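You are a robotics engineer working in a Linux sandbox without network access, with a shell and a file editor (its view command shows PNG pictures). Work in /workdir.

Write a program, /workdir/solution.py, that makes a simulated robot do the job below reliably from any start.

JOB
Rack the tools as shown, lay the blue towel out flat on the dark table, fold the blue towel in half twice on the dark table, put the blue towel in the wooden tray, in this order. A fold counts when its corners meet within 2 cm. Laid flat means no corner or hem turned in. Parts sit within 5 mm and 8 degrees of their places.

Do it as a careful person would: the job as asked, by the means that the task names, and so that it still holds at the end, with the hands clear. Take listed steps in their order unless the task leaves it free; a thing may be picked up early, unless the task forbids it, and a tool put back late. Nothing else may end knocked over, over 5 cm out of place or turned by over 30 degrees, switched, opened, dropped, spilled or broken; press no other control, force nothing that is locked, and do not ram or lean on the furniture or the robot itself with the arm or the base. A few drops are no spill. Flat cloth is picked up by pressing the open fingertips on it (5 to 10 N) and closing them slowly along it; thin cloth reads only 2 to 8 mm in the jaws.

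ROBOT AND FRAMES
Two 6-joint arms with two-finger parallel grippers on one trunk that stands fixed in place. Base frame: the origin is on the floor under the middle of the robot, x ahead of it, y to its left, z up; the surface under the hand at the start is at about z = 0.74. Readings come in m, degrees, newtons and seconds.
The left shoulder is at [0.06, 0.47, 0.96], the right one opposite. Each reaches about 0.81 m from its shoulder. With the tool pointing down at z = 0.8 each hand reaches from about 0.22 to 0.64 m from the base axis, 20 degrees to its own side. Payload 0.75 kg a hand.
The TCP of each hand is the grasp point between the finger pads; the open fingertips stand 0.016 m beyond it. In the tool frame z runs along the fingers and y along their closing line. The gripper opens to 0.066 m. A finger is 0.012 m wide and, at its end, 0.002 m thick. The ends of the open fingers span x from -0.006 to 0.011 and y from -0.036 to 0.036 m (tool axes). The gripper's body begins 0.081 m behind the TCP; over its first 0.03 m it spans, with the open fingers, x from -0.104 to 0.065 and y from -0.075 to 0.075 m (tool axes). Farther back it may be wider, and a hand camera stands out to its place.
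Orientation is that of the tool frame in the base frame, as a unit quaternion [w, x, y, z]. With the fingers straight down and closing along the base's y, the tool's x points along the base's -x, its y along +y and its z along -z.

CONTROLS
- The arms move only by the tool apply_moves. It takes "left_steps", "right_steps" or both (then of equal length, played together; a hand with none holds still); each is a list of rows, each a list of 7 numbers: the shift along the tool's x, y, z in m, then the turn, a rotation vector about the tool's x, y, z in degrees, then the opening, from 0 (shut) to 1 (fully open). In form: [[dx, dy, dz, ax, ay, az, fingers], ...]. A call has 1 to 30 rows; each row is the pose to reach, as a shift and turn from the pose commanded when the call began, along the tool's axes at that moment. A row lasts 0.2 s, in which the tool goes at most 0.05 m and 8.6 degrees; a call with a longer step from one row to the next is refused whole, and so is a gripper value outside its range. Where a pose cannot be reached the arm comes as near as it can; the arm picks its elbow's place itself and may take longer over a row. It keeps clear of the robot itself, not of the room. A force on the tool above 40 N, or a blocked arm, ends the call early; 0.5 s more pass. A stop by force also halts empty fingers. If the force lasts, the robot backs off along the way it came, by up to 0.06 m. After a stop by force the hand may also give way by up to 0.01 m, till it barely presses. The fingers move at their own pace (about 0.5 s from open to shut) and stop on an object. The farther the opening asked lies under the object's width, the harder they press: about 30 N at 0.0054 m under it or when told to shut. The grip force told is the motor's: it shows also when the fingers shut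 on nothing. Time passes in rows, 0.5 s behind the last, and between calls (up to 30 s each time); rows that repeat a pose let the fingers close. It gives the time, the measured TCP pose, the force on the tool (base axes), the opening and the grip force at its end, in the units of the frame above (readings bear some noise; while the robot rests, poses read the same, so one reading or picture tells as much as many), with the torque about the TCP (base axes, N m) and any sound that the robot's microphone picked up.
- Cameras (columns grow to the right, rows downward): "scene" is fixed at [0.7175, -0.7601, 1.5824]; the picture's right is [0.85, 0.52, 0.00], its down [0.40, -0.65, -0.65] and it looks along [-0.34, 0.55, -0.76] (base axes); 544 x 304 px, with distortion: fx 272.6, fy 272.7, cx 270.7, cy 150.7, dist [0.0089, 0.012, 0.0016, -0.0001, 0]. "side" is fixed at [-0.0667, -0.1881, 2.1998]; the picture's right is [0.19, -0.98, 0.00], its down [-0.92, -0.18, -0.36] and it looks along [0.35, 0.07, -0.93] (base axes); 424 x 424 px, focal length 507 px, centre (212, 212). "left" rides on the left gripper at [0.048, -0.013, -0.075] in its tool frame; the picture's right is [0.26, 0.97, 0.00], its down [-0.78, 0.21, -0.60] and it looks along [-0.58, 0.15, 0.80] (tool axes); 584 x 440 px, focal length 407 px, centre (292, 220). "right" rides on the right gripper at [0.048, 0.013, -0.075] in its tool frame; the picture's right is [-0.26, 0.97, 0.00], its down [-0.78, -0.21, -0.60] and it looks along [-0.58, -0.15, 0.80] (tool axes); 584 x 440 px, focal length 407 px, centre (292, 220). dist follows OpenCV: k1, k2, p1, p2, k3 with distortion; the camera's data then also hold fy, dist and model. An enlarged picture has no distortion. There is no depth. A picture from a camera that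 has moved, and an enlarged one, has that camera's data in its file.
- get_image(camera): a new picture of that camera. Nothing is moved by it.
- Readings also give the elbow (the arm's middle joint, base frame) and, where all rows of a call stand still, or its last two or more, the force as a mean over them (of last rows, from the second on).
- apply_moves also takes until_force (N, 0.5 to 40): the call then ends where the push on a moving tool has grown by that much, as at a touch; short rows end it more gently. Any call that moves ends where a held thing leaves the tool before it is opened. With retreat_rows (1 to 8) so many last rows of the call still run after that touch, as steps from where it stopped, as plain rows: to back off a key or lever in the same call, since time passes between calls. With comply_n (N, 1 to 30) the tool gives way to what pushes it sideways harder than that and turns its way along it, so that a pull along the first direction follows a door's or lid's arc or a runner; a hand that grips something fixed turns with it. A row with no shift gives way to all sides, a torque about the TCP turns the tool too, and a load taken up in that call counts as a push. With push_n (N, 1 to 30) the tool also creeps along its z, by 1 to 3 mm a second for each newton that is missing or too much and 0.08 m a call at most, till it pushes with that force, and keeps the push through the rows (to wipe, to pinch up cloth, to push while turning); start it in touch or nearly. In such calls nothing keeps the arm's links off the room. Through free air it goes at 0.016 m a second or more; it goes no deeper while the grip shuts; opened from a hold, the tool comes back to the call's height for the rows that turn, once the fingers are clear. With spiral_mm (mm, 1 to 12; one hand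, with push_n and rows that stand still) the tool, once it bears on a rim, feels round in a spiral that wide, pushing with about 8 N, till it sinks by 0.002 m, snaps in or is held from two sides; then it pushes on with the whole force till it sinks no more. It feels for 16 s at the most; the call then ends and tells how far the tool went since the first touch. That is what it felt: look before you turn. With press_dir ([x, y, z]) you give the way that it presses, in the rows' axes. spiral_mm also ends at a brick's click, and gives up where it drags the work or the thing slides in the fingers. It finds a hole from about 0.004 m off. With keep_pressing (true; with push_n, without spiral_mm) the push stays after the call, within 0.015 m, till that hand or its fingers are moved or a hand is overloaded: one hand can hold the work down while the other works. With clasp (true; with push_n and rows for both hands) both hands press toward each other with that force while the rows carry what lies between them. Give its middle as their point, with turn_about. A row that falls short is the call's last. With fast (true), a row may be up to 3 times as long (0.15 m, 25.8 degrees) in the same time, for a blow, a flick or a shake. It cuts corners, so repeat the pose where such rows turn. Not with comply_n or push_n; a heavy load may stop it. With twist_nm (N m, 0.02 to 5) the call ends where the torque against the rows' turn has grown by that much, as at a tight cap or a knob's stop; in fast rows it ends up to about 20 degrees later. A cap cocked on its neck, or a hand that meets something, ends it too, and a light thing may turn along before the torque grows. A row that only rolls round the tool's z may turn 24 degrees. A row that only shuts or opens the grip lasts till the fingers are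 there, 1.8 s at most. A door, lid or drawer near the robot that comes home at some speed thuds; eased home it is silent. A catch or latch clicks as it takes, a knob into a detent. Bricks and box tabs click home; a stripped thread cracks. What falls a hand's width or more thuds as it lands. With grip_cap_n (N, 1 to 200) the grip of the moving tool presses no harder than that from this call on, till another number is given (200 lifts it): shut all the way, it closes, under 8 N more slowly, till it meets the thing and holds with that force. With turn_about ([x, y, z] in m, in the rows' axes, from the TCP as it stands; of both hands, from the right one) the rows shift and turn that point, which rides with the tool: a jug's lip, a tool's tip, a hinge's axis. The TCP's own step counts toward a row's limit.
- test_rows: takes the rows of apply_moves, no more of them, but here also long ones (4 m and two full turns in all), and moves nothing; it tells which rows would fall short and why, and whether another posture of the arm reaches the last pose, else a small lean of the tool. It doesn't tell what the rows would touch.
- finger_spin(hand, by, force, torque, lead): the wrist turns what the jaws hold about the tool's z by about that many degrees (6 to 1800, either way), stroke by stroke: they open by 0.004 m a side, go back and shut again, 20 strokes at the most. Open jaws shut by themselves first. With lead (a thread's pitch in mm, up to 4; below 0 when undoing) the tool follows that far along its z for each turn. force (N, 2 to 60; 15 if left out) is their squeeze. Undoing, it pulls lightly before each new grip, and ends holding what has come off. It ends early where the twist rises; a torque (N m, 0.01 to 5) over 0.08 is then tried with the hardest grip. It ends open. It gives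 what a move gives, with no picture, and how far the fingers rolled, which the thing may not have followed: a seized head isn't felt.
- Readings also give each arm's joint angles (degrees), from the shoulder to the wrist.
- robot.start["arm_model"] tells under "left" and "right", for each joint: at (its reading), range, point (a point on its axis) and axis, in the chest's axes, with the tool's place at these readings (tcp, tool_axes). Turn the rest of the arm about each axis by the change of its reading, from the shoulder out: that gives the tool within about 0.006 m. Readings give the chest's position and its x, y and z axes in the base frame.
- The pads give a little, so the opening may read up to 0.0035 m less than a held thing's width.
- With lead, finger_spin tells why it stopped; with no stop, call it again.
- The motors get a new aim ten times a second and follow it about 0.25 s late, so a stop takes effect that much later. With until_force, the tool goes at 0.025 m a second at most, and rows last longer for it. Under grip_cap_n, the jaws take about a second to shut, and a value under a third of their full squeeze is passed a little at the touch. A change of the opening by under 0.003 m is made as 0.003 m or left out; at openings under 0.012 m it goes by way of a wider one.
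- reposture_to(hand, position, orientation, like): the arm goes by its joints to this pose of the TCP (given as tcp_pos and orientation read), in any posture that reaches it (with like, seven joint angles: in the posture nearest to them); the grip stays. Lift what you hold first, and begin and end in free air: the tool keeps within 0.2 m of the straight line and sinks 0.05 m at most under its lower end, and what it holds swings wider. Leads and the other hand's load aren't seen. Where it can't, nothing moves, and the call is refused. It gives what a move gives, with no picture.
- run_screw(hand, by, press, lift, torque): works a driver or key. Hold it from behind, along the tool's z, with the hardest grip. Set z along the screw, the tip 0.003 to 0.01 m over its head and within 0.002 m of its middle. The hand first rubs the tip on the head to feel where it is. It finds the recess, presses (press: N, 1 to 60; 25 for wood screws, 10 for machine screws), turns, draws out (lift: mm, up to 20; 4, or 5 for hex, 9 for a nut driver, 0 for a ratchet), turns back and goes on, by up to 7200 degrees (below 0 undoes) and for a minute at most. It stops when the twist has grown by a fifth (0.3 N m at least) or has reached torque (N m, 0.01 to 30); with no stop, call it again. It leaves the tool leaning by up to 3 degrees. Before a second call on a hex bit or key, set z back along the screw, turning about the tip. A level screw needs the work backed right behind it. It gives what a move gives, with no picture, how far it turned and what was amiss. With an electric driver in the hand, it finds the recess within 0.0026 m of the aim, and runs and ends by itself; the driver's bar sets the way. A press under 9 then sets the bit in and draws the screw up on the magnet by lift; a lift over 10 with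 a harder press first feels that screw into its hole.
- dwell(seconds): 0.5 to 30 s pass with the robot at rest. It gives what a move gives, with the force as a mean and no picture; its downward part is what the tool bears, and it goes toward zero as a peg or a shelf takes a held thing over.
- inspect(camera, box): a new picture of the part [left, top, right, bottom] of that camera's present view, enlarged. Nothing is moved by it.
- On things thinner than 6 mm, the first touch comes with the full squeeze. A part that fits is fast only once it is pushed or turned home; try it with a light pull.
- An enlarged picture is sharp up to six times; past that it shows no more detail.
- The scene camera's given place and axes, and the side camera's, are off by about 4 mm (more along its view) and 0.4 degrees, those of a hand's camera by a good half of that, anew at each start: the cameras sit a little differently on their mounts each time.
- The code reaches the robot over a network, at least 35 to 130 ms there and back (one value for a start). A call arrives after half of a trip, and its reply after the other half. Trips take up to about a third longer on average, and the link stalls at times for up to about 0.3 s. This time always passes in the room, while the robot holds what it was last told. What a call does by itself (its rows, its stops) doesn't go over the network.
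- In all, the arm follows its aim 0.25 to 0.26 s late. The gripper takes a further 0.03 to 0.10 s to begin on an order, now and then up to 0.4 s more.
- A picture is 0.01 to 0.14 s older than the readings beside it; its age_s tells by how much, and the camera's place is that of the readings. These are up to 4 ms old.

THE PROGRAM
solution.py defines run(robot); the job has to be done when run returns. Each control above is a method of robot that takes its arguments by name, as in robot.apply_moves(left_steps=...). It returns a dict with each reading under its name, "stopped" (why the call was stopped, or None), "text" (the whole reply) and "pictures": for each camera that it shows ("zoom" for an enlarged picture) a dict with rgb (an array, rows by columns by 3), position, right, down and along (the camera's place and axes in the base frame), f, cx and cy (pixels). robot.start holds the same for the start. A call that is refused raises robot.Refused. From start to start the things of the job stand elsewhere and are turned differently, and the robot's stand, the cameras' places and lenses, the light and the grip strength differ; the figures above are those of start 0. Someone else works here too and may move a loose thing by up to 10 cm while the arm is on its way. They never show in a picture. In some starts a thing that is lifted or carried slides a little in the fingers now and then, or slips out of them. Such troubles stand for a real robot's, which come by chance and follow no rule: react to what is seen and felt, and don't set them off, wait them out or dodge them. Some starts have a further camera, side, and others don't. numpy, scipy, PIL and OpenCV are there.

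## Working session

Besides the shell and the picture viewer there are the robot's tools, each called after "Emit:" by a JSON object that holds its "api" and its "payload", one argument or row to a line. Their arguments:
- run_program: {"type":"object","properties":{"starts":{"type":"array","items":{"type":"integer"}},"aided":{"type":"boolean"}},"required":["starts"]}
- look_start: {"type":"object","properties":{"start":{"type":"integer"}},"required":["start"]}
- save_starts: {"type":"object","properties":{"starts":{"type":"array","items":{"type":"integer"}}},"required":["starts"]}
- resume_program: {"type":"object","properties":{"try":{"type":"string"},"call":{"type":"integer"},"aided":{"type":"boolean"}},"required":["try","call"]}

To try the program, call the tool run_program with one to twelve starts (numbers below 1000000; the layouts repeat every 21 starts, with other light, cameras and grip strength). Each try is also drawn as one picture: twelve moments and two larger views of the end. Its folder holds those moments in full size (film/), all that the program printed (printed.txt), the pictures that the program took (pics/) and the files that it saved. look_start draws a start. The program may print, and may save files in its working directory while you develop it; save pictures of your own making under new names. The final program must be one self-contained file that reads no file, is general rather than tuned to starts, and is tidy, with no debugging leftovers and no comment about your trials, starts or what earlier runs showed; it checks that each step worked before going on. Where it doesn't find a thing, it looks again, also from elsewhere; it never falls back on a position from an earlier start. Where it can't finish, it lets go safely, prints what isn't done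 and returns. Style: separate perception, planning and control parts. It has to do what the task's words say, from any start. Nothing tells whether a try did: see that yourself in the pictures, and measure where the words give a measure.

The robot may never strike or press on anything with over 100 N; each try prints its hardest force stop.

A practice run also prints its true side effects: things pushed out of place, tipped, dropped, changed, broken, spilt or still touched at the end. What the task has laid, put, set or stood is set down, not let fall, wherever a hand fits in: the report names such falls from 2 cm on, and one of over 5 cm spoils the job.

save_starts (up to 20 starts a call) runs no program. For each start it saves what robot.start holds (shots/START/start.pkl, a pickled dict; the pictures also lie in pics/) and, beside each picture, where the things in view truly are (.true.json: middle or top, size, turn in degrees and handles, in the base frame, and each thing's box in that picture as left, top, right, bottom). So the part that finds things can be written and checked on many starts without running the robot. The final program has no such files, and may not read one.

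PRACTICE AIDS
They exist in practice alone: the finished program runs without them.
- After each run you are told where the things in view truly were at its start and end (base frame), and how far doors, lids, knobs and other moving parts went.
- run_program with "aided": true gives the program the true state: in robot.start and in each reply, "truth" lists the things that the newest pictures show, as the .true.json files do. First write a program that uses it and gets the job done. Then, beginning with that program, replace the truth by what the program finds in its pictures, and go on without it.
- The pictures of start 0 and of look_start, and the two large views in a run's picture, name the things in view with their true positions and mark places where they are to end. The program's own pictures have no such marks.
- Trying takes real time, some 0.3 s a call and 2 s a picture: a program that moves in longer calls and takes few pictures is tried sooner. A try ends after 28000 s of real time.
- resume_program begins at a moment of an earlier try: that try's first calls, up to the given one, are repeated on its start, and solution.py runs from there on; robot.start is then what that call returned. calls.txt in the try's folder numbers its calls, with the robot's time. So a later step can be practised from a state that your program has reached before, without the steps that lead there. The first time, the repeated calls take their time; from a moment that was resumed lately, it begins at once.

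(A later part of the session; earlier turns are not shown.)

```bash
cd /workdir; cat src/e_towel_sight.py
```

```text
# ======================================================================================
# Perception: the towel
# ======================================================================================

TOWEL_LONG, TOWEL_SHORT = 0.365, 0.265
TOWEL_DIAGONAL = float(np.hypot(TOWEL_LONG, TOWEL_SHORT))
FLAT_SIZE = np.array([0.379, 0.279])  # of the flat towel's outline in a map
FOLD_BAND = 0.02  # so much next to the last fold is left out when the folded towel is measured, since it may be rumpled
FOLDED_SIZES = {1: np.array([0.379, 0.123]), 2: np.array([0.171, 0.143])}  # of the rest, after so many true folds
FOLDED_SPARE = 0.0135  # by how much these may be exceeded
FOLDED_MISFITS = {1: 0.023, 2: 0.0185}  # how far that outline may be from a rectangle
CLOTH_Z = TABLE_Z + 0.002
LEAST_STRIPE_GAP = 0.0442  # beside a sound pinch on the middle stripe
ROUGH = 2.0  # the flaw of a hem's end that is no true corner


def disc(radius):
    return cv2.getStructuringElement(cv2.MORPH_ELLIPSE, (2 * int(round(radius)) + 1,) * 2)


def largest_part(mask):
    labels, count = ndimage.label(mask)
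    return labels == 1 + np.argmax(np.bincount(labels.ravel())[1:]) if count else mask > 0


def warmth(view):
    """Logarithm of red over blue at each pixel."""
    rgb = cv2.GaussianBlur(view.rgb.astype(np.float32), (0, 0), 0.6) + 8.0
    return np.log(rgb[..., 0] / rgb[..., 2])


def blue_part(view):
    rgb = cv2.GaussianBlur(view.rgb.astype(np.float32), (0, 0), 1.0)
    blue = (warmth(view) < -0.1) & (rgb[..., 2] > rgb[..., 1]) & (rgb[..., 2] > 35)
    return cv2.morphologyEx(blue.astype(np.uint8), cv2.MORPH_OPEN, disc(1))


def cloth_part(view, distance):
    """Pixels of the towel where it lies about so far off against the table, and how white each pixel is (0 to 1)."""
    per_metre = view.K[0, 0] / distance
    blue, warm = blue_part(view), warmth(view)
    body = cv2.morphologyEx(blue, cv2.MORPH_CLOSE, disc(0.008 * per_metre))
    near = cv2.dilate(body, disc(0.010 * per_metre))
    stripes = (cv2.erode(body - blue, disc(1)) & view.clear) > 0
    ground = ((cv2.dilate(near, disc(0.015 * per_metre)) - near) & view.clear) > 0
    if stripes.sum() < 20 or ground.sum() < 20:
        return body, np.zeros_like(warm)
    white = np.median(warm[stripes])
    pale = warm < (white + np.median(warm[ground])) / 2
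    darkest = cv2.erode(cv2.GaussianBlur(warm, (0, 0), 1.0), disc(0.009 * per_metre))
    return (cv2.morphologyEx(body | (near & pale), cv2.MORPH_OPEN, disc(1)),
            np.clip((warm - darkest) / np.maximum(white - darkest, 0.08), 0.0, 1.0))


def way_to_stripe(views, place, way):
    """How far along the way from this place the nearest white stripe lies; None if none shows."""
    steps = np.arange(-0.05, 0.05, 0.0005)
    spots = at_height(place + steps[:, None, None] * way + np.linspace(-0.008, 0.012, 6)[:, None] * across(way), CLOTH_Z)
    view = max(views, key=lambda v: v.sees(spots).mean())
    profile = view.sample(warmth(view), view.project(spots)[0]).mean(1)
    ridge = ndimage.gaussian_filter1d(profile, 5.0) - ndimage.gaussian_filter1d(profile, 25.0)
    best = np.argmax(ridge * (np.abs(steps) < 0.021))
    return steps[best] if view.sees(spots[max(best - 20, 0):best + 20]).mean() > 0.9 and abs(steps[best]) < 0.02 else None


def stripe_gap(view):
    """How far apart the stripes lie either side of the shut fingers. They are drawn together if the pleat has rolled over."""
    aside = np.arange(0.004, 0.042, 0.0005)
    side, ahead, out = np.meshgrid((-1.0, 1.0), (0.0075, 0.0135), aside, indexing="ij")
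    spots = view.tool.p + (FINGERTIP + np.stack([ahead, side * out, 0.0 * out], -1)) @ view.tool.R.T
    profile = view.sample(warmth(view), view.project(spots)[0])
    narrow, wide = (ndimage.gaussian_filter1d(profile, sigma, mode="nearest") for sigma in (3.0, 14.0))
    return aside[np.argmax(narrow - wide, -1)].sum(0).min()


def cloth_on_finger(view, opening, outward):
    """Whether cloth stands up against the end of the outer finger, which is otherwise as dark as the rest of it."""
    up, ahead = np.meshgrid(np.arange(0.009, 0.046, 0.002), (0.001, 0.003, 0.005), indexing="ij")
    aside = np.full_like(up, np.sign(view.tool.R[:2, 1] @ outward) * (opening / 2 + 0.0005))
    spots = view.tool.p + (FINGERTIP + np.stack([ahead, aside, -up], -1)) @ view.tool.R.T
    blue = view.sample(view.rgb[..., 2].astype(np.float32), view.project(spots)[0])
    note('finger %.1f' % (np.median(blue[up < 0.018]) / np.percentile(blue[up > 0.030], 25)), blue.mean(1).round().astype(int).tolist())  #DEV
    return np.median(blue[up < 0.018]) > 2.6 * np.percentile(blue[up > 0.030], 25)


def covers(view, low, high):
    """Whether the towel lies on nearly all that the view shows of the table between these corners."""
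    spots = at_height(Chart(low, high, 0.005).places(), CLOTH_Z)
    cloth = view.sample(cloth_part(view, length(view.pose.p - spots).mean())[0], view.project(spots)[0])[view.sees(spots)]
    note('covers %.2f of %d' % (cloth.sum() / max(len(cloth), 1), len(cloth)))  #DEV
    return cloth.sum() >= 0.8 * len(cloth)


def way_to_edge(view, place, way, z):
    """How far along the way from this place the cloth ends; None if the view does not show that."""
    steps = np.arange(-0.02, 0.02, 0.0005)
    spots = at_height(place + steps[:, None, None] * way + np.linspace(-0.03, 0.03, 13)[:, None] * across(way), z)
    cloth = view.sample(cloth_part(view, length(view.pose.p - spots[0, 0]))[0].astype(np.float32), view.project(spots)[0])
    shown = view.sees(spots).all(0) & (cloth[0] > 0.5) & (cloth[-1] < 0.5)
    return steps[0] + 0.0005 * np.median(cloth[:, shown].sum(0)) if shown.sum() >= 3 else None


Tip = namedtuple("Tip", "place inward angle")
Corner = namedtuple("Corner", "place inward long_edge flaw")
Hem = namedtuple("Hem", "ends length")
Rectangle = namedtuple("Rectangle", "centre axes size")


def rectangle_round(outline):
    """The smallest rectangle round the outline; its first axis is the longer one."""
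    centre, size, angle = cv2.minAreaRect(outline.astype(np.float32))
    if size[0] < size[1]:
        size, angle = size[::-1], angle + 90.0
    return Rectangle(np.array(centre), turn(2, angle)[:2, :2].T, np.array(size))


def misfit(outline, size):
    """How far the outline is from being a rectangle of this size, the longer side first."""
    box = rectangle_round(outline)
    rim = box.centre + (square_rim(21) * box.size) @ box.axes
    return max(np.abs(box.size - size).max(), length(rim[:, None] - outline).min(-1).max())


class TowelMap:
    """The towel's outline on the table, from one or more views."""

    def __init__(self, views, z=CLOTH_Z, chart=Chart((0.20, -0.90), (1.0, 0.55), 0.0015)):
        self.views, self.z, self.chart = views, z, chart
        votes, weights = np.zeros((2,) + chart.shape, np.float32)
        self.whiteness, best = np.zeros((2,) + chart.shape, np.float32)
        places = chart.places()
        for view in views:
            height = view.pose.p[2] - z
            weight = view.coverage(chart, z, 0.5) * (height ** 2 / (height ** 2 + length(places - view.pose.p[:2]) ** 2)) ** 4
            cloth, whiteness = cloth_part(view, 1.15 * height)
            votes += weight * view.flatten(cloth * 255, chart, z) / 255.0
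            self.whiteness[weight > best] = view.flatten(whiteness, chart, z)[weight > best]
            best = np.maximum(best, weight)
            weights += weight
        self.seen = weights > 0
        self.mask = ndimage.binary_fill_holes(largest_part(votes > 0.55 * weights))
        self.area = self.mask.sum() * chart.step ** 2
        self.found = self.area > 0.001
        if self.found:
            contour = max(cv2.findContours(self.mask.astype(np.uint8), cv2.RETR_EXTERNAL, cv2.CHAIN_APPROX_NONE)[0], key=len)
            self.outline = chart.place(contour[:, 0, ::-1])
            self.centre, self.box = places[self.mask].mean(0), rectangle_round(self.outline)

    def unseen_rim(self):
        """Places next to the outline that no view shows."""
        rim = cv2.dilate(self.mask.astype(np.uint8), disc(5)) > 0
        return self.chart.place(np.argwhere(rim & ~self.seen))

    def around(self, places, radius=0.03):
        """Within the radius of each place: the share of cloth, the way toward it and the share that is seen."""
        offsets = (np.argwhere(disc(8)) - 8) * radius / 8
        spots = np.asarray(places)[..., None, :] + offsets
        cloth = self.chart.sample(self.mask, spots)
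        return cloth.mean(-1), unit(cloth @ offsets), self.chart.sample(self.seen, spots).mean(-1)

    def tips(self):
        """The pointed places of the outline that are in full view, sharpest first."""
        share, inward, seen = self.around(self.outline)
        share = ndimage.gaussian_filter1d(share, 1.5, mode="wrap")
        peaks = (share == ndimage.minimum_filter1d(share, int(0.04 / self.chart.step), mode="wrap")) & (share < 0.42) & (seen > 0.8)
        return sorted((Tip(self.outline[i], inward[i], 360.0 * share[i]) for i in np.flatnonzero(peaks)), key=lambda c: c.angle)

    def tip_near(self, place, reach):
        return min((c for c in self.tips() if length(c.place - place) < reach), key=lambda c: length(c.place - place), default=None)

    def stripes_near(self, place):
        """The direction of the stripes on the cloth round this place."""
        chart = Chart.around(place, 0.045, 0.001)
        inside = cv2.erode((self.chart.sample(self.mask, chart.places()) > 0.9).astype(np.uint8), disc(3))
        total = 0j
        for view in self.views:
            shade = cv2.GaussianBlur(view.flatten(warmth(view), chart, CLOTH_Z), (0, 0), 1.0)
            slope = np.gradient(shade, axis=0) + 1j * np.gradient(shade, axis=1)
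            total += (slope ** 2)[(inside & cv2.erode(view.coverage(chart).astype(np.uint8), disc(3))) > 0].sum()
        return across(direction(np.degrees(np.angle(total)) / 2))

    def corner(self, tip):
        """The tip as a corner of the towel. Its flaw is under 1 if it looks like a true one that lies flat."""
        first = np.argmin(length(self.outline - tip.place))
        middles, edges, crooked = [], [], []
        for step in (1, -1):
            run = self.outline[(first + step * np.arange(45)) % len(self.outline)]
            run = run[np.abs(length(run - tip.place) - 0.029) < 0.021]
            if len(run) < 5:
                return Corner(tip.place, tip.inward, across(tip.inward), np.inf)
            middles.append(run.mean(0))
            edge = np.linalg.svd(run - middles[-1])[2][0]
            edges.append(edge * np.sign(edge @ (middles[-1] - tip.place)))
            crooked.append(np.std(run @ across(edge)))
        normals = across(np.array(edges))
        meeting = np.linalg.lstsq(normals, (normals * middles).sum(1), rcond=None)[0]
        stripes = self.stripes_near(tip.place + 0.035 * tip.inward)
        skew = np.abs(normals @ stripes)
        flaws = (abs(edges[0] @ edges[1]) / 0.3, skew.min() / 0.25, length(meeting - tip.place) / 0.008, max(crooked) / 0.0018)
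        return Corner(meeting if flaws[2] < 1 else tip.place, unit(edges[0] + edges[1]), edges[np.argmin(skew)], max(flaws))

    def corners(self):
        return [self.corner(tip) for tip in self.tips()]

    def stripes_follow(self, start, end):
        """The share of this line on which the stripes run along it."""
        chart = Chart(np.minimum(start, end) - 0.04, np.maximum(start, end) + 0.04, 0.002)
        shade = ndimage.gaussian_filter(self.chart.sample(self.whiteness, chart.places()), 1.0)
        slope = (np.gradient(shade, axis=0) + 1j * np.gradient(shade, axis=1)) / complex(*across(unit(end - start)))
        grain = ndimage.gaussian_filter(slope ** 2 * ndimage.binary_erosion(self.chart.sample(self.mask, chart.places()) > 0.5, disc(2)), 5.0)
        return np.mean(chart.sample(np.cos(np.angle(grain)) * (grain != 0), np.linspace(start, end, 20)) > 0.7)

    def rough_end(self, tip, way, inward):
        """A corner that stands for this crumpled tip, where a long edge ends that runs this way with the cloth inward of it."""
        along, depth = np.array([way, inward]) @ (self.outline - tip).T
        beside = depth[(np.abs(along + 0.022) < 0.006) & (np.abs(depth) < 0.05)]
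        return Corner(tip + inward * (beside.min() - 0.004 if len(beside) else 0.0), unit(inward - way), -way, ROUGH)

    def hems_from_corners(self):
        """Long edges that lie uppermost all the way from a true corner to another tip."""
        hems = []
        for corner, end in permutations(self.corners(), 2):
            way, span = unit(end.place - corner.place), length(end.place - corner.place)
            if corner.flaw <= min(1.6, end.flaw) and 0.27 < span < TOWEL_LONG + 0.03 and corner.long_edge @ way > 0.9:
                inward = across(way) * np.sign(across(way) @ corner.inward)
                if self.stripes_follow(corner.place + 0.035 * (inward + way), end.place + 0.025 * inward - 0.08 * way) > 0.6:
                    true = end.flaw < 1.3 and end.long_edge @ way < -0.9 and end.inward @ inward > 0
                    hems.append(Hem([corner, end if true else self.rough_end(end.place, way, inward)], span))
        return hems

    def hems_on_outline(self):
        """The stretches of the outline where a long edge lies open: a stripe runs along it at a set depth."""
        rim = ndimage.gaussian_filter1d(self.outline, 2.0, axis=0, mode="wrap")
        along = unit(np.roll(rim, -5, 0) - np.roll(rim, 5, 0))
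        inward = across(along) * np.sign(self.chart.sample(self.mask, rim + 0.006 * across(along)).mean() - 0.5)
        depths = np.arange(0.001, 0.028, 0.001)
        white = self.chart.sample(self.whiteness, rim[:, None] + depths[:, None] * inward[:, None]) > 0.5
        deepest = (white * depths).max(1)
        corners = [c for c in self.corners() if c.flaw < 1.3]
        hems = []
        for low, high in ((0.0015, 0.008), (0.0095, 0.018)):
            good = ndimage.median_filter((deepest > low) & (deepest < high), 25, mode="wrap")
            order = np.roll(np.arange(len(rim)), -np.argmin(good))
            for (part,) in ndimage.find_objects(ndimage.label(good[order])[0]):
                run = order[part]
                if len(run) < 60:
                    continue
                ends = []
                for piece in (run[:24], run[:-25:-1]):
                    edge = unit(rim[piece[-1]] - rim[piece[6]])
                    rough = Corner(rim[piece[0]], unit(edge + unit(inward[piece[6:]].mean(0))), edge, ROUGH)
                    ends.append(next((c for c in corners if length(c.place - rough.place) < 0.035 and c.long_edge @ edge > 0.9), rough))
                line = np.concatenate([[ends[0].place], rim[run[20:-20:10]], [ends[1].place]])
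                hems.append(Hem(ends, length(np.diff(line, axis=0)).sum()))
        return hems

    def share(self):
        """How much of the flat towel's area shows."""
        return self.area / FLAT_SIZE.prod()

    def unevenness(self):
        """Under 1 if the whole towel shows, with straight edges and four square corners."""
        return max((1.0 - self.share()) / 0.045, misfit(self.outline, FLAT_SIZE) / 0.0155)

    def shows_short_layer(self, end, way):
        """Whether the edge of a layer runs across the cloth well inside its end, from which this way leads inward."""
        depth, slant, side = np.meshgrid(np.arange(0.017, 0.08, 0.0005), np.arange(-0.3, 0.31, 0.025), np.linspace(-0.045, 0.045, 46), indexing="ij")
        spots = at_height(end + (depth + slant * side)[..., None] * way + side[..., None] * across(way), self.z + 0.004)
        view = max(self.views, key=lambda v: v.sees(spots[::10, ::6, ::5]).mean())
        shade = view.sample(np.log(cv2.GaussianBlur(view.rgb.astype(np.float32), (0, 0), 0.7).sum(-1) + 20.0), view.project(spots)[0])
        inside = view.sees(spots) & (self.chart.sample(cv2.erode(self.mask.astype(np.uint8), disc(3)), spots) > 0.5)
        note('layer %.3f' % np.median(np.abs(shade[4:] - shade[:-4]) * inside[4:] * inside[:-4], -1).max())  #DEV
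        return np.median(np.abs(shade[4:] - shade[:-4]) * inside[4:] * inside[:-4], -1).max() > 0.06

    def is_folded(self, times, fold, leeway):
        """Whether the towel is folded so many times with its corners on each other, and with the last fold about that way."""
        (centre, axes, size), crossing = self.box, 2 - times
        way = axes[crossing] * np.sign(axes[crossing] @ fold)
        line = centre + (size[crossing] / 2 - 0.05) * way + np.outer(np.linspace(-0.35, 0.35, 7) * size[1 - crossing], across(way))
        limit = np.median([self.edge_from(place, way) @ way for place in line]) - FOLD_BAND
        rest = self.outline - np.outer(np.maximum(self.outline @ way - limit, 0.0), way)
        note('folded', times, ((rectangle_round(rest).size - FOLDED_SIZES[times]) * 1e3).round(), round(misfit(rest, FOLDED_SIZES[times]) * 1e3))  #DEV
        return (way @ fold > 0.8 and (rectangle_round(rest).size - FOLDED_SIZES[times]).max() < FOLDED_SPARE + leeway
                and misfit(rest, FOLDED_SIZES[times]) < FOLDED_MISFITS[times] + leeway
                and not (times == 2 and self.shows_short_layer(centre - (size[0] / 2 - leeway) * way, way)))

    def lies_in(self, box):
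        return (np.abs((self.outline - box.centre) @ box.axes.T) < box.size / 2 + 0.004).all()

    def outer_corner(self, way):
        return self.outline[np.argmax(self.outline @ way)]

    def middle_line(self, place, way):
        """The middle of the cloth on the line through this place."""
        steps = np.arange(-0.25, 0.25, 0.001)
        line = place + steps[:, None] * way
        cloth = self.chart.sample(self.mask, line[:, None] + np.linspace(-0.015, 0.015, 7)[:, None] * across(way)).mean(1)
        return cloth @ line / cloth.sum()

    def edge_from(self, place, way):
        """Where the cloth ends on the way from this place."""
        steps = np.arange(0.0005, 0.1, 0.001)
        return place + way * 0.001 * self.chart.sample(self.mask, place + steps[:, None] * way).sum()

    def middle_from_stripe(self, way):
        """How far along the way the towel's middle line lies from the stripe next to it."""
        found = [way_to_stripe(self.views, self.middle_line(self.centre + side * across(way), way), way) for side in np.linspace(-0.1, 0.1, 7)]
        return np.clip(-np.median([step for step in found if step is not None] or 0.0), -0.004, 0.004)
```

```bash
cd /workdir; for s in 124 126 128 129 132 134 135 130 127 131; do echo == $s; grep -E "stripe|gaps|pinched|STAGE" runs/071_start$s/o.txt | cut -c1-130 | awk '/STAGE 1 1|FLAT|stripe|gaps/{print}' | head -24; done 2>&1 | head -150; cat tools/sh.py | head -40
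```

```text
== 124
[586 904s] stripe left 0.004500000000000046 0.001999999999999955
[587 904s] stripe right 0.004500000000000046 0.001999999999999955
[596 912s] gaps [np.float64(0.05100000000000004), np.float64(0.04900000000000004)]
== 126
[435 628s] stripe left -0.004499999999999962 0.0095
[436 628s] stripe right -0.004499999999999962 0.0095
[459 658s] gaps [np.float64(0.04950000000000004), np.float64(0.025000000000000015)]
[524 764s] stripe left -0.004499999999999962 0.009499999999999962
[525 764s] stripe right -0.004999999999999963 0.009499999999999962
[534 774s] gaps [np.float64(0.050000000000000044), np.float64(0.04900000000000004)]
== 128
[415 555s] stripe left 0.004500000000000046 0.0014999999999999996
[416 555s] stripe right 0.0035000000000000447 0.0014999999999999996
[425 568s] gaps [np.float64(0.05250000000000004), np.float64(0.04000000000000003)]
[487 663s] stripe left 0.004500000000000046 0.0014999999999999996
[488 663s] stripe right 0.004000000000000045 0.0014999999999999996
[497 671s] gaps [np.float64(0.05050000000000004), np.float64(0.03400000000000002)]
[527 714s] stripe left 0.004500000000000046 0.0014999999999999996
[528 714s] stripe right 0.004500000000000046 0.0014999999999999996
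[538 728s] gaps [np.float64(0.047000000000000035), np.float64(0.04950000000000004)]
[798 1160s] stripe left 0.004500000000000046 0.0014999999999999996
[799 1160s] stripe right 0.004000000000000045 0.0014999999999999996
[808 1168s] gaps [np.float64(0.05150000000000004), np.float64(0.048500000000000036)]
== 129
[413 615s] stripe left 0.005000000000000046 0.0014999999999999996
[414 615s] stripe right 0.002500000000000044 0.0014999999999999996
[424 624s] gaps [np.float64(0.047500000000000035), np.float64(0.03150000000000002)]
[458 687s] stripe left 0.0055000000000000465 0.0014999999999999996
[459 687s] stripe right 0.0035000000000000447 0.0014999999999999996
[468 696s] gaps [np.float64(0.05250000000000004), np.float64(0.03100000000000002)]
[501 746s] stripe left 0.0055000000000000465 0.0014999999999999996
[502 746s] stripe right 0.002500000000000044 0.0014999999999999996
[512 756s] gaps [np.float64(0.05300000000000004), np.float64(0.04450000000000003)]
[575 857s] stripe left 0.005000000000000046 0.0014999999999999996
[576 857s] stripe right 0.0055000000000000465 0.0014999999999999996
[585 865s] gaps [np.float64(0.05100000000000004), np.float64(0.03350000000000002)]
[601 891s] STAGE 1 1 [0.3795 0.276 ] D01 261 D23 259 D03 372 D12 363 max 455
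[603 895s] stripe left 0.006500000000000047 0.0024999999999999554
[604 895s] stripe right 0.004500000000000046 0.0024999999999999554
[614 904s] gaps [np.float64(0.047500000000000035), np.float64(0.03800000000000003)]
[650 966s] stripe left 0.005000000000000046 0.0014999999999999996
[651 966s] stripe right 0.0055000000000000465 0.0014999999999999996
[661 976s] gaps [np.float64(0.05050000000000004), np.float64(0.048500000000000036)]
== 132
[602 868s] stripe left -0.004999999999999963 0.0095
[603 868s] stripe right -0.003999999999999962 0.0095
[612 877s] gaps [np.float64(0.015500000000000007), np.float64(0.047500000000000035)]
[628 908s] STAGE 1 1 [0.3809 0.2784] D01 268 D23 272 D03 370 D12 373 max 460
[630 912s] stripe left -0.004499999999999962 0.0095
[631 912s] stripe right -0.003999999999999962 0.0095
[640 921s] gaps [np.float64(0.01850000000000001), np.float64(0.048000000000000036)]
[654 940s] STAGE 1 1 [0.3816 0.2793] D01 264 D23 272 D03 371 D12 374 max 460
[656 944s] stripe left -0.006499999999999964 0.0095
[657 944s] stripe right -0.003999999999999962 0.0095
[666 952s] gaps [np.float64(0.037000000000000026), np.float64(0.04950000000000004)]
[698 1009s] stripe left -0.0034999999999999615 0.0095
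[699 1009s] stripe right -0.004999999999999963 0.0095
[708 1017s] gaps [np.float64(0.040000000000000036), np.float64(0.03900000000000003)]
== 134
[537 729s] stripe left -0.005499999999999963 0.0095
[538 729s] stripe right -0.0034999999999999615 0.0095
[547 738s] gaps [np.float64(0.052000000000000046), np.float64(0.04000000000000003)]
[561 763s] STAGE 1 1 [0.3825 0.2745] D01 272 D23 264 D03 363 D12 376 max 459
[563 766s] stripe left -0.004999999999999963 0.0095
[564 766s] stripe right -0.004499999999999962 0.0095
[573 775s] gaps [np.float64(0.051500000000000046), np.float64(0.03950000000000003)]
[587 798s] STAGE 1 1 [0.3842 0.2732] D01 272 D23 259 D03 367 D12 375 max 458
[589 802s] stripe left -0.0034999999999999615 0.0095
[590 802s] stripe right -0.010499999999999968 0.0095
[599 811s] gaps [np.float64(0.049000000000000044), np.float64(0.048000000000000036)]
== 135
[565 764s] stripe left -0.007999999999999965 0.0095
[566 764s] stripe right -0.004499999999999962 0.0095
[589 794s] gaps [np.float64(0.048000000000000036), np.float64(0.013000000000000005)]
[603 817s] STAGE 1 1 [0.3809 0.2754] D01 264 D23 267 D03 362 D12 369 max 461
[605 823s] stripe left -0.006499999999999964 0.0095
[606 823s] stripe right -0.002999999999999961 0.0095
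[615 832s] gaps [np.float64(0.048500000000000036), np.float64(0.012000000000000004)]
[645 887s] stripe left -0.006499999999999964 0.0095
[646 887s] stripe right -0.004999999999999963 0.0095
[655 895s] gaps [np.float64(0.051000000000000045), np.float64(0.013000000000000005)]
[671 928s] STAGE 1 1 [0.3826 0.2764] D01 267 D23 263 D03 365 D12 368 max 461
[673 934s] stripe left -0.006999999999999965 0.00799999999999996
[674 934s] stripe right 4.163336342344337e-17 0.00799999999999996
[683 943s] gaps [np.float64(0.045500000000000033), np.float64(0.011500000000000003)]
[699 971s] STAGE 1 1 [0.3817 0.2762] D01 267 D23 262 D03 366 D12 369 max 461
[701 977s] stripe left -0.005999999999999964 0.00849999999999996
[702 977s] stripe right 4.163336342344337e-17 0.00849999999999996
[711 986s] gaps [np.float64(0.047500000000000035), np.float64(0.015500000000000007)]
[773 1095s] stripe left -0.006999999999999965 0.0095
[774 1095s] stripe right -0.005499999999999963 0.0095
[783 1104s] gaps [np.float64(0.051000000000000045), np.float64(0.014000000000000005)]
[795 1128s] STAGE 1 1 [0.3828 0.2747] D01 267 D23 264 D03 366 D12 367 max 458
[797 1135s] stripe left -0.007499999999999965 0.0095
[798 1135s] stripe right -0.0014999999999999597 0.0095
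== 130
[498 721s] stripe left -0.004999999999999963 0.0095
[499 721s] stripe right -0.0024999999999999606 0.0095
[515 742s] gaps [np.float64(0.04900000000000004), np.float64(0.047000000000000035)]
== 127
[434 578s] stripe left -0.005999999999999964 0.0095
[435 578s] stripe right -0.003999999999999962 0.0095
[444 586s] gaps [np.float64(0.050000000000000044), np.float64(0.04950000000000004)]
== 131
[480 644s] stripe left -0.004499999999999962 0.0095
[481 644s] stripe right -0.004499999999999962 0.0095
[490 653s] gaps [np.float64(0.05250000000000005), np.float64(0.048000000000000036)]
import sys
from lib import *
# usage: sh.py cols scale run:calls,... ...
cols=int(sys.argv[1]);sc=float(sys.argv[2]);ims=[];lab=[]
for a in sys.argv[3:]:
    run,calls=a.split(':');L,M,V=allviews(run,('left','right','scene','side'));S=[]
    for c in calls.split(','):
        if '-' in c: a,b=c.split('-');S+=range(int(a),int(b or 9999)+1)
        else: S.append(int(c))
    for c in S:
        if c not in V: continue
        v=V[c];im=v.rgb.copy();t=tr(v,'blue towel');hand=v.cam in HANDS
        im=up(im) if hand else im[:,:,::-1].copy()
        if t and not os.environ.get('NOT'):
            for k,p in enumerate(t['own_corners']):
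                q,d=v.project(np.array(p))
                if d<=0.01: continue
                q=np.array(v.size)-1-q if hand else q;q=tuple(int(x) for x in q);cv2.circle(im,q,4,(0,0,255),1);cv2.putText(im,str(k),(q[0]+5,q[1]),0,.5,(0,0,255),1)
        ims.append(im);lab.append(f"{run.split('start')[1]}:{c} {v.cam}")
mont(ims,'/workdir/view/a.png',cols,sc,lab)
```

```bash
cd /workdir/tools; rm -f ../view/a.png; NOT=1 python sh.py 4 0.62 071_start135:588-589,614-615 071_start132:611-612,639-640 071_start129:423-424,467-468 071_start128:424-425 071_start134:546-547 2>&1 | tail -3
```

```text
(no output)
```

View /workdir/view/a.png

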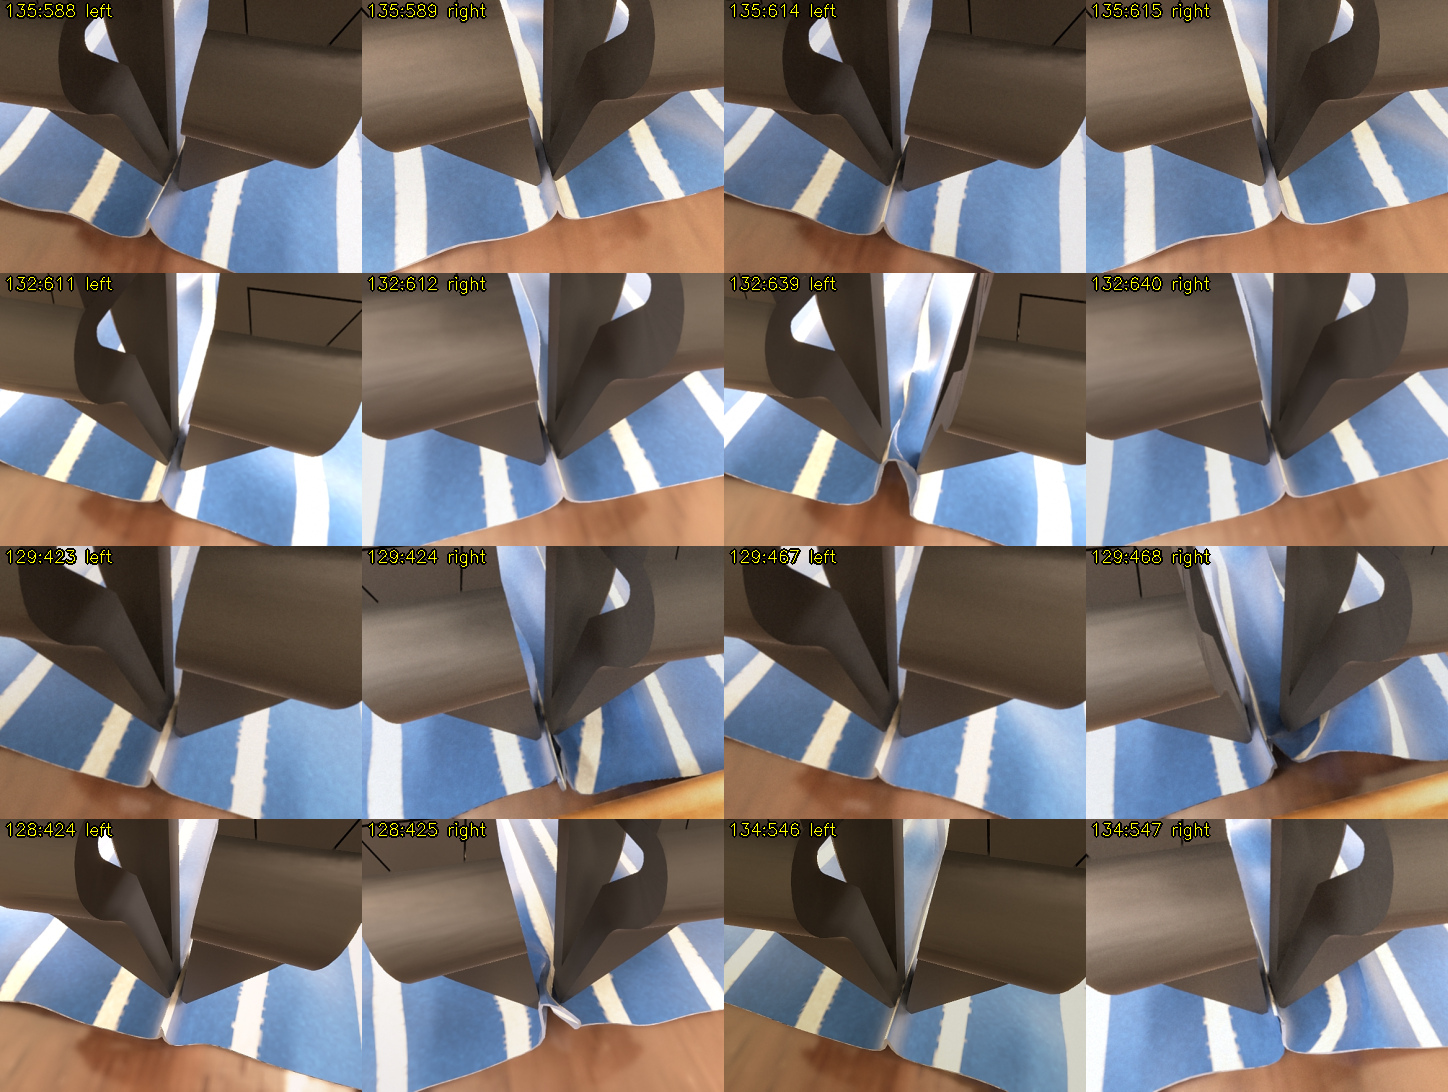

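```bash
cd /workdir; for s in 124 126 127 131 130 134; do echo == $s; grep -E "packet edge|finger|scooped|miss|STAGE 3" runs/071_start$s/o.txt | cut -c1-110 | awk '/packet edge/{n++} n>=1&&n<=2'; done; cd tools; rm -f ../view/a.png; NOT=1 python sh.py 5 0.5 071_start124:664-678 071_start126:602-620 071_start127:509-527 071_start130:607-625 2>&1 | tail -3
```

```text
== 124
[664 1032s] packet edge [ 0.4821 -0.0843] -0.0025954586267471318 11
[668 1038s]   miss [ 0.1 -0.7 -2. ] [-0.  -0.2 -0.8] F [-0. -1.  6.] 
[678 1048s] finger 1.1 [149, 127, 50, 38, 44, 50, 58, 54, 53, 55, 57, 51, 53, 52, 51, 46, 49, 49, 52]
[687 1064s] STAGE 3 3 [0.2036 0.1479] D01 10 D23 8 D03 7 D12 6 max 10
[692 1073s] packet edge [ 0.4741 -0.0763] -0.0029453118145465855 11
[696 1078s]   miss [ 2.3  0.8 -1.9] [ 0.2 -0.4 -0.5] F [-6. -5.  4.] 
[706 1088s] finger 1.3 [71, 73, 76, 74, 75, 75, 75, 66, 66, 66, 65, 59, 60, 61, 59, 55, 58, 60, 61]
[715 1104s] STAGE 3 3 [0.2024 0.1468] D01 10 D23 9 D03 7 D12 6 max 10
== 126
[602 892s] packet edge [ 0.4774 -0.0976] -0.000398437008261681 11
[606 897s]   miss [ 0.1 -0.4 -2.1] [ 0.1 -0.4 -0.4] F [-1. -1.  6.] 
[616 907s] finger 3.1 [156, 146, 136, 116, 38, 45, 46, 48, 54, 52, 46, 46, 47, 49, 44, 47, 48, 50, 50]
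[618 909s] finger 2.7 [127, 120, 107, 92, 64, 45, 47, 51, 55, 50, 49, 49, 43, 42, 44, 43, 44, 44, 46]
[620 911s] scooped 0.0105 20.4 [295  12 741] [289   7 742] [288   7 744] [297  10 747] open 0.25 D01 8 D23 10 
[625 918s] STAGE 3 3 [0.2018 0.1469] D01 8 D23 10 D03 6 D12 2 max 10
[629 927s] packet edge [ 0.4668 -0.0867] -0.0009999987483024601 11
[633 932s]   miss [ 1.2  2.4 -1.9] [ 0.3 -0.5 -0.4] F [-5. -5.  3.] 
[643 942s] finger 2.9 [145, 138, 120, 37, 38, 45, 50, 48, 51, 51, 48, 46, 48, 49, 44, 44, 47, 48, 48]
[645 944s] finger 2.5 [129, 120, 106, 93, 75, 43, 47, 56, 59, 51, 50, 54, 43, 45, 45, 45, 46, 47, 47]
[651 952s] STAGE 3 3 [0.1988 0.1476] D01 9 D23 11 D03 7 D12 2 max 12
== 127
[509 698s] packet edge [ 0.4818 -0.0863] -0.0022802729904651646 11
[513 703s]   miss [ 0.9  0.2 -1.1] [-0.2 -0.  -0.5] F [-9. -8.  6.] 
[523 713s] finger 3.3 [188, 186, 178, 168, 38, 45, 54, 57, 67, 72, 72, 62, 63, 63, 61, 53, 52, 54, 53]
[525 715s] finger 3.5 [157, 154, 146, 127, 69, 50, 55, 54, 55, 53, 46, 47, 49, 41, 44, 46, 48, 49, 49]
[527 717s] scooped 0.0117 18.1 [ 288 -165  747] [ 282 -159  744] [ 283 -165  743] [ 292 -172  741] open 0.25 D
[538 736s] STAGE 3 3 [0.2007 0.1448] D01 9 D23 12 D03 10 D12 6 max 17
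[542 742s] packet edge [ 0.4644 -0.0815] 0.0004687509685754772 11
[546 748s]   miss [ 1.7  0.8 -1.1] [ 0.1 -0.1 -0.2] F [-7. -7.  6.] 
[556 758s] finger 0.9 [172, 156, 71, 33, 40, 45, 49, 47, 56, 64, 69, 56, 59, 59, 59, 50, 51, 50, 51]
[564 769s] STAGE 3 3 [0.2023 0.1453] D01 9 D23 11 D03 9 D12 5 max 16
== 131
[565 786s] packet edge [ 0.475  -0.0818] -0.001825439259409905 11
[569 791s]   miss [ 2.9  1.8 -1.2] [ 0.3 -0.6 -0.4] F [-3. -3.  6.] 
[579 802s] finger 2.6 [134, 122, 105, 33, 36, 43, 45, 51, 54, 45, 47, 49, 48, 44, 43, 45, 47, 46, 46]
[588 817s] STAGE 3 3 [0.2014 0.1504] D01 18 D23 22 D03 25 D12 3 max 25
[593 826s] packet edge [ 0.468  -0.0751] -0.0005820304900407795 11
[597 831s]   miss [ 1.4  1.3 -1. ] [-0.  -0.1 -0.6] F [-5. -5.  5.] 
[607 842s] finger 1.3 [61, 62, 69, 74, 77, 74, 66, 67, 69, 58, 60, 60, 60, 52, 53, 53, 55, 56, 55]
[613 850s] STAGE 3 3 [0.2008 0.1514] D01 20 D23 23 D03 26 D12 4 max 26
== 130
[579 854s] packet edge [ 0.4786 -0.0297] -0.00024023324251174968 21
[583 859s]   miss [ 1.8  2.  -1.5] [ 0.4 -0.4  0. ] F [-5. -4.  3.] 
[593 869s] finger 1.1 [115, 56, 28, 34, 38, 45, 52, 49, 48, 49, 40, 42, 41, 39, 30, 30, 31, 32, 31]
[602 884s] STAGE 3 3 [0.2027 0.1456] D01 5 D23 13 D03 17 D12 9 max 17
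[607 892s] packet edge [ 0.4627 -0.0319] -0.001874998658895493 16
[611 897s]   miss [ 2.6  1.8 -2. ] [ 0.7 -0.6 -0.3] F [-2. -2.  4.] 
[621 908s] finger 8.8 [223, 222, 222, 221, 220, 222, 222, 220, 217, 210, 199, 141, 24, 25, 27, 29, 33, 34, 37]
[623 910s] finger 10.2 [210, 209, 209, 207, 204, 202, 197, 192, 183, 170, 149, 60, 16, 21, 25, 29, 31, 31, 32]
[625 912s] scooped 0.0035 24.3 [ 271 -111  745] [ 272 -105  741] [271 -98 741] [ 283 -104  741] open 0.24 D01 
== 134
[672 933s] packet edge [ 0.4851 -0.0773] -0.0033359364420175557 13
[676 939s]   miss [ 2.2  3.1 -1.1] [ 0.4 -0.4 -0. ] F [-5. -4.  4.] 
[686 949s] finger 6.1 [255, 254, 252, 250, 120, 42, 65, 74, 66, 62, 62, 65, 54, 53, 52, 53, 42, 43, 43]
[688 951s] finger 4.9 [210, 193, 183, 174, 72, 37, 47, 55, 52, 52, 48, 40, 44, 48, 38, 40, 40, 41, 40]
[690 953s] scooped 0.0064 25.7 [ 298 -172  748] [ 292 -161  746] [ 294 -165  742] [ 305 -173  741] open 0.24 D
```

View /workdir/view/a.png

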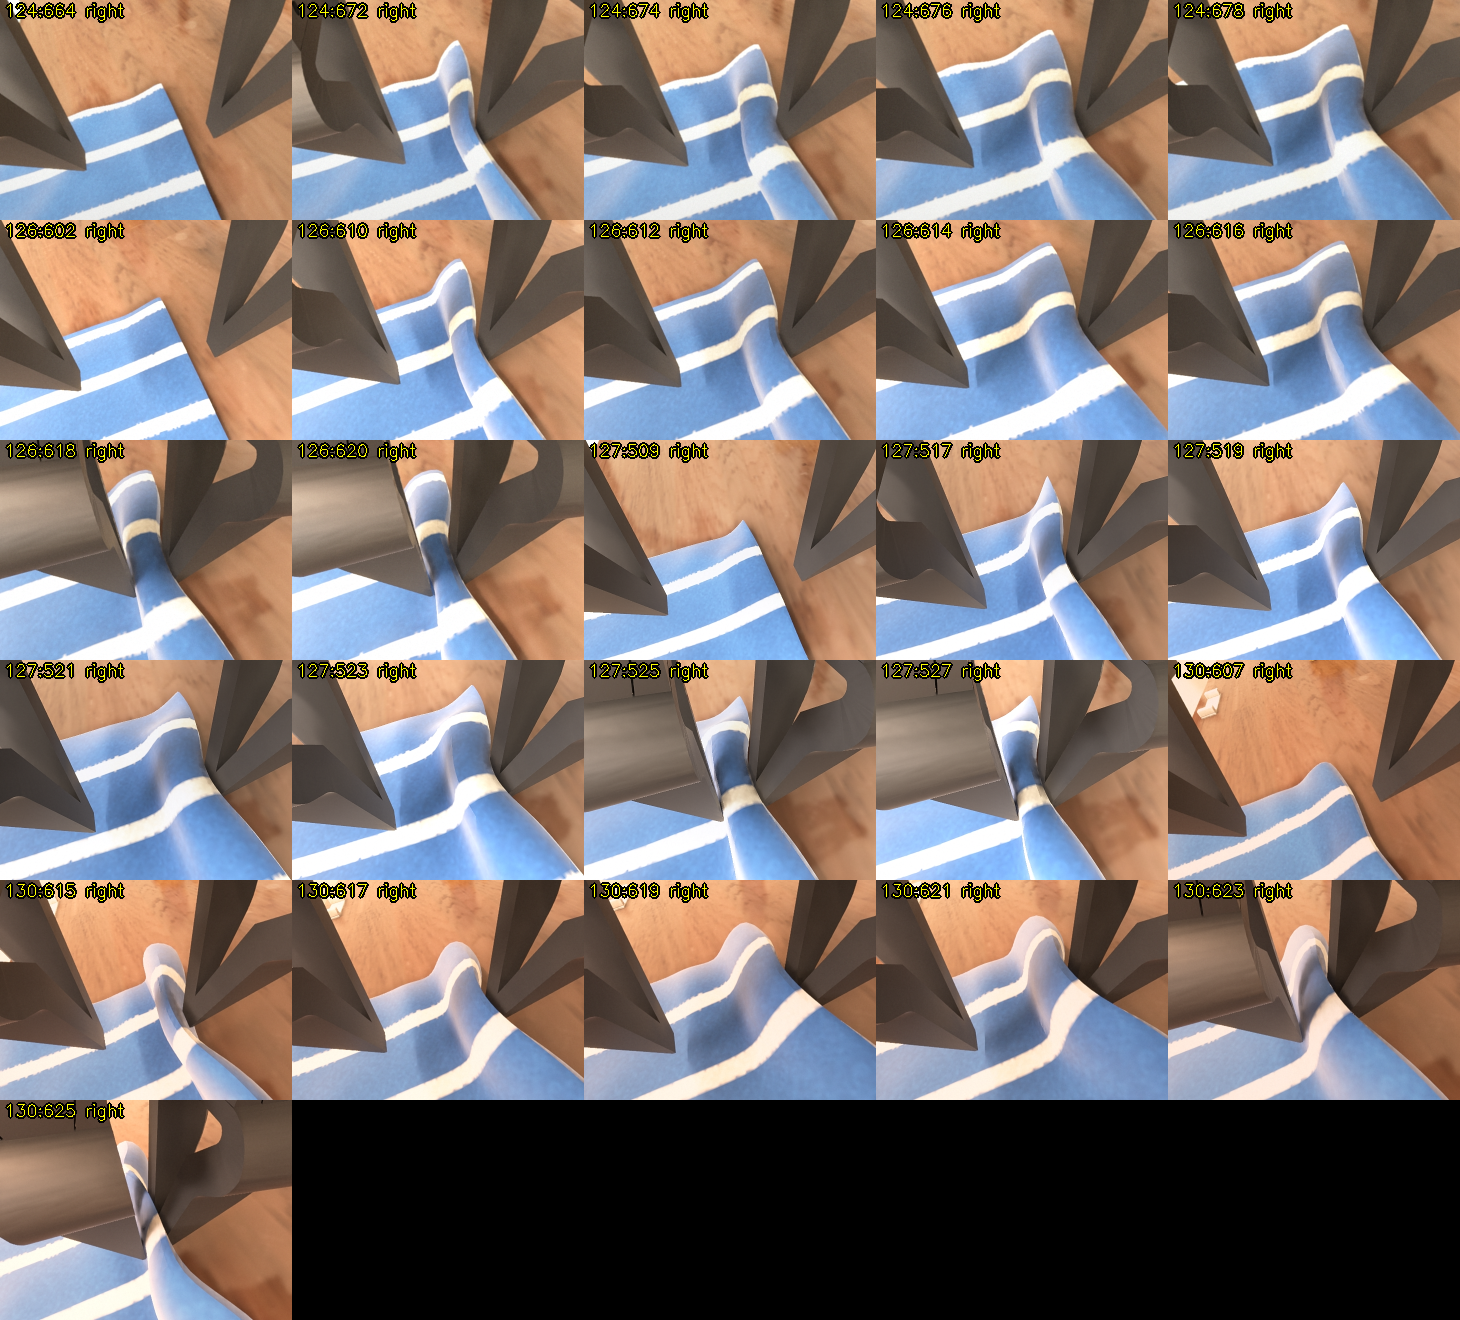

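```bash
cd /workdir; for d in runs/05[5-9]_* runs/06*_* runs/07*_*; do if grep -q scooped $d/o.txt 2>/dev/null; then echo "$d: $(grep -E 'scooped|tray .*D01|LOST' $d/o.txt | awk '/scooped/{f=1} f' | sed -E 's/.*scooped ([0-9.]+) .*max ([0-9]+).*/| S\1 m\2/; s/.*tray .*max ([0-9]+).*/t\1/; s/.*LOST.*/LOST/' | tr '\n' ' ' | cut -c1-150)"; fi; done; ls src_0* -d; grep -n -A3 "^TURN_UP\|^PACKET_LEAN" src_070/h_towel_plan.py
```

```text
runs/067_start98: | S0.0049 m12 t20 t7 
runs/068_start101: | S0.0029 m66 
runs/068_start102: | S0.0075 m13 t25 t11 
runs/068_start104: | S0.0029 m15 | S0.0029 m19 | S0.0 m27 
runs/068_start105: | S0.0032 m49 | S0.0029 m48 | S0.0 m48 
runs/068_start108: | S0.0058 m101 t40 t26 
runs/068_start111: | S0.0042 m11 t24 t18 
runs/069_start102: | S0.0033 m10 | S0.0 m13 | S0.0 m12 | S0.0 m13 | S0.0022 m25 | S0.0062 m30 t81 t77 
runs/069_start105: | S0.0032 m36 | S0.0 m36 | S0.0052 m37 | S0.0 m39 | S0.0 m38 | S0.0038 m40 | S0.0 m40 | S0.0 m40 | S0.0029 m40 | S0.0 m45 | S0.0 m44 | S0.0029 m44 
runs/069_start110: | S0.0 m28 | S0.0038 m43 | S0.0 m64 | S0.0019 m65 
runs/070_start113: | S0.0035 m23 t28 t10 
runs/070_start114: | S0.0068 m19 t37 t21 
runs/070_start115: | S0.0 m16 | S0.0033 m22 t36 t36 
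runs/070_start116: | S0.0043 m18 t51 t38 
runs/070_start117: | S0.003 m18 t46 t45 
runs/070_start120: | S0.004 m44 t73 t53 
runs/070_start122: | S0.0064 m21 t25 t18 
runs/071_start126: | S0.0105 m10 
runs/071_start127: | S0.0117 m17 
runs/071_start130: | S0.0035 m14 t24 t11 
runs/071_start134: | S0.0064 m18 t25 t16 
src_042
src_045
src_046
src_049
src_050
src_051
src_066
src_068
src_069
src_070
src_071
6:PACKET_LEAN = 11.0  # of the hand that turns up the second fold, toward its outer finger
7-# Its way in that: how far outside the edge the outer fingertip is, how high, and the opening.
8:TURN_UP = ((0.007, 0.0, 0.066), (-0.007, -0.001, 0.048), (-0.021, 0.018, 0.040), (-0.032, 0.028, 0.040), (-0.027, 0.003, 0.048), (-0.034, 0.006, 0.014))
9-PACKET_READING = (0.00275, 0.0095)  # of jaws that hold all layers of the folded towel by their faces
10-RIDGE_READING = (0.003, 0.008)  # likewise, with both layers of the strip's ridge in them
11-FIRST_FOLD_X = 0.445
```

```bash
cd /workdir; awk '/def take_packet/,/def find_tray/' src_070/r_towel.py; awk '/def sweep/,/def lift/' src/m_control.py | head -60; ls exp; cat exp/j1.py
```

```text
    def take_packet(self, towel):
        """Take the middle of the second fold with all its layers. Returns the way out through it.

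        The outer finger turns the fold up and goes down behind it, so that the jaws close on both faces of the packet.
        """
        box, arm = towel.rectangle(), self.arms["right"]
        outward = box.axes[0] * np.sign(box.axes[0][0])
        edge = towel.edge_from(towel.middle_line(box.centre + (box.size[0] / 2 - 0.03) * outward, across(outward)), outward)
        edge = edge + next(self.packet_shifts) * across(outward)
        self.park("left")
        start = self.hover(plan_packet_grip(self.planners["right"], edge, outward), MAX_OPENING)["right"]
        step = way_to_edge(self.body.look("right"), edge, outward, STAGE_HEIGHTS[3]) or 0.0
        note('packet edge', edge, step, round(np.degrees(np.arccos(-start.R[2, 2]))))  #DEV
        edge, start = edge + step * outward, shifted(start, step * outward)
        self.body.settle({"right": raised(start, 0.028)})
        self.touch_down({"right": start}, 4.0)
        floor = CLOTH_Z + arm.pose.p[2] - start.p[2]
        miss(self.body, 'right', start)  #DEV
        for station in TURN_UP[1:]:
            self.body.sweep("right", packet_pose(start.R, edge, outward, floor, *station), station[2])
            if station[0] < -.025: self.body.look("right")  #DEV
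        self.body.set_grips({"right": 0.0}, 3, grip_cap_n=PACKET_SQUEEZE)
        self.tighten(["right"])
        self.body.look("right");note('scooped', arm.width, arm.squeeze, corners(self.body.robot), spread_of(self.body.robot))  #DEV
        if not PACKET_READING[0] < arm.width < PACKET_READING[1]:
            raise Slip
        return outward

    def find_tray(self):
    def sweep(self, hand, target, opening):
        """Lead the tool straight to a target nearby while its fingers go evenly to this opening."""
        arm, t = self.arms[hand], np.append(eased(4), 1.0)
        return self.play({hand: resampled(arm.leading(target), t)}, {hand: arm.grip + t * (opening - arm.grip)})

    def home_in(self, hand, target, tolerance):
        """Come down to just over the target, and try for a while to get plumb over it within the tolerance."""
        for count, height in enumerate((0.009, 0.0045, 0.004, 0.0035, 0.003, 0.003)):
            if count < 2 or length((self.arms[hand].pose.p - target.p)[:2]) > tolerance:
                self.steer({hand: raised(target, height)})
                miss(self, hand, raised(target, height))  #DEV

    def sink(self, hand, goal, force, beyond=0.0):
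        """Go plumb down to the goal or so far beyond, pushing with up to this force or till something clicks; then ease off.

        Returns how far over the goal the tool stays, and whether there was a click.
        """
        arm, push, click = self.arms[hand], 0.0, False
        for _ in range(25):
            height, more = arm.pose.p[2] - goal.p[2], min(4.0, force + 0.5 - push)
            if click or push >= force or height < 0.0015 - beyond:
                break
            if push > 2.5:
                plumb = 0.6 * (arm.model.inverse(raised(goal, height)) - arm.joints)
                went = self.follow({hand: np.array([arm.command, arm.command + plumb + arm.give_under(more)])}, 0.08, 1)
            else:
                push, more = push / 2, min(more, TOOL_STIFFNESS * (height + beyond))
                went = self.steer({hand: raised(goal, height - more / TOOL_STIFFNESS)})
            push = max(push + more - TOOL_STIFFNESS * (height - (arm.pose.p[2] - goal.p[2])), 0.0) * went
            click = "snap" in (self.reply.get("heard") or "")
            miss(self, hand, goal, 'push %.0f' % push)  #DEV
            if not went:
                break
        if push > 2.5:
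            self.follow({hand: np.array([arm.command, arm.command - arm.give_under(np.clip(arm.force[2], 0.0, push))])}, 0.08, 1)
            miss(self, hand, goal, 'eased')  #DEV
        return arm.pose.p[2] - goal.p[2], click

    def set_grips(self, grips, rows=1, **how):
        """Open or shut the fingers evenly over so many rows, the arms at rest."""
        t = np.arange(1, rows + 1) / rows
        ramps = {hand: self.arms[hand].grip + t * (grip - self.arms[hand].grip) for hand, grip in grips.items()}
        return self.play({hand: np.tile(self.arms[hand].command, (rows, 1)) for hand in grips}, ramps, **how)

    def pushing(self, hands, force, way=-UP):
        """What a call needs to push with this force: one hand this way, two hands each along its fingers."""
        first, *others = hands
        return {"push_n": force} if others else {"push_n": force, "press_dir": (self.arms[first].aim.R.T @ way).tolist()}

    def press(self, hands, force, rows, way=-UP, **how):
        """Creep on till the tools push with that force."""
        return self.set_grips({hand: self.arms[hand].grip for hand in hands}, rows, **self.pushing(hands, force, way), **how)

    def regain_command(self, hand):
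        """In free air, give the arm an absolute pose again after a call that ended at an unknown one."""
        arm = self.arms[hand]
        if not arm.command_known:
            pose = raised(arm.read, 0.008)
            x, y, z, w = Rotation.from_matrix(pose.R).as_quat()
            with suppress(Trouble):
base.py
calib.py
cl1.py
cl10.py
cl11.py
cl2.py
cl3.py
cl4.py
cl5.py
cl6.py
cl7.py
cl8.py
cl9.py
counter
ctl.py
dev.py
dev2.py
dev3.py
e1.py
e2.py
e3.py
f10.py
f11.py
f12.py
f13.py
f14.py
f2.py
f3.py
f4.py
f5.py
f6.py
f7.py
f8.py
f9.py
g1.py
j1.py
p1.py
r1.py
r2.py
t1.py
TMAX=1250
def main(robot):
    job=Job(robot)
    job.look_round()
    for name in PARTS:
        try: job.racking.rack(name)
        except Trouble as e:
            note('FAIL',name,e);job.clear_hands()
            if name in STACK: break
    job.body.look('scene');note('RACKED', *[seated(job.body, n) for n in PARTS])
    job.towel.fold_and_store();note('DONE')
    job.clear_hands();print(job.undone())
```

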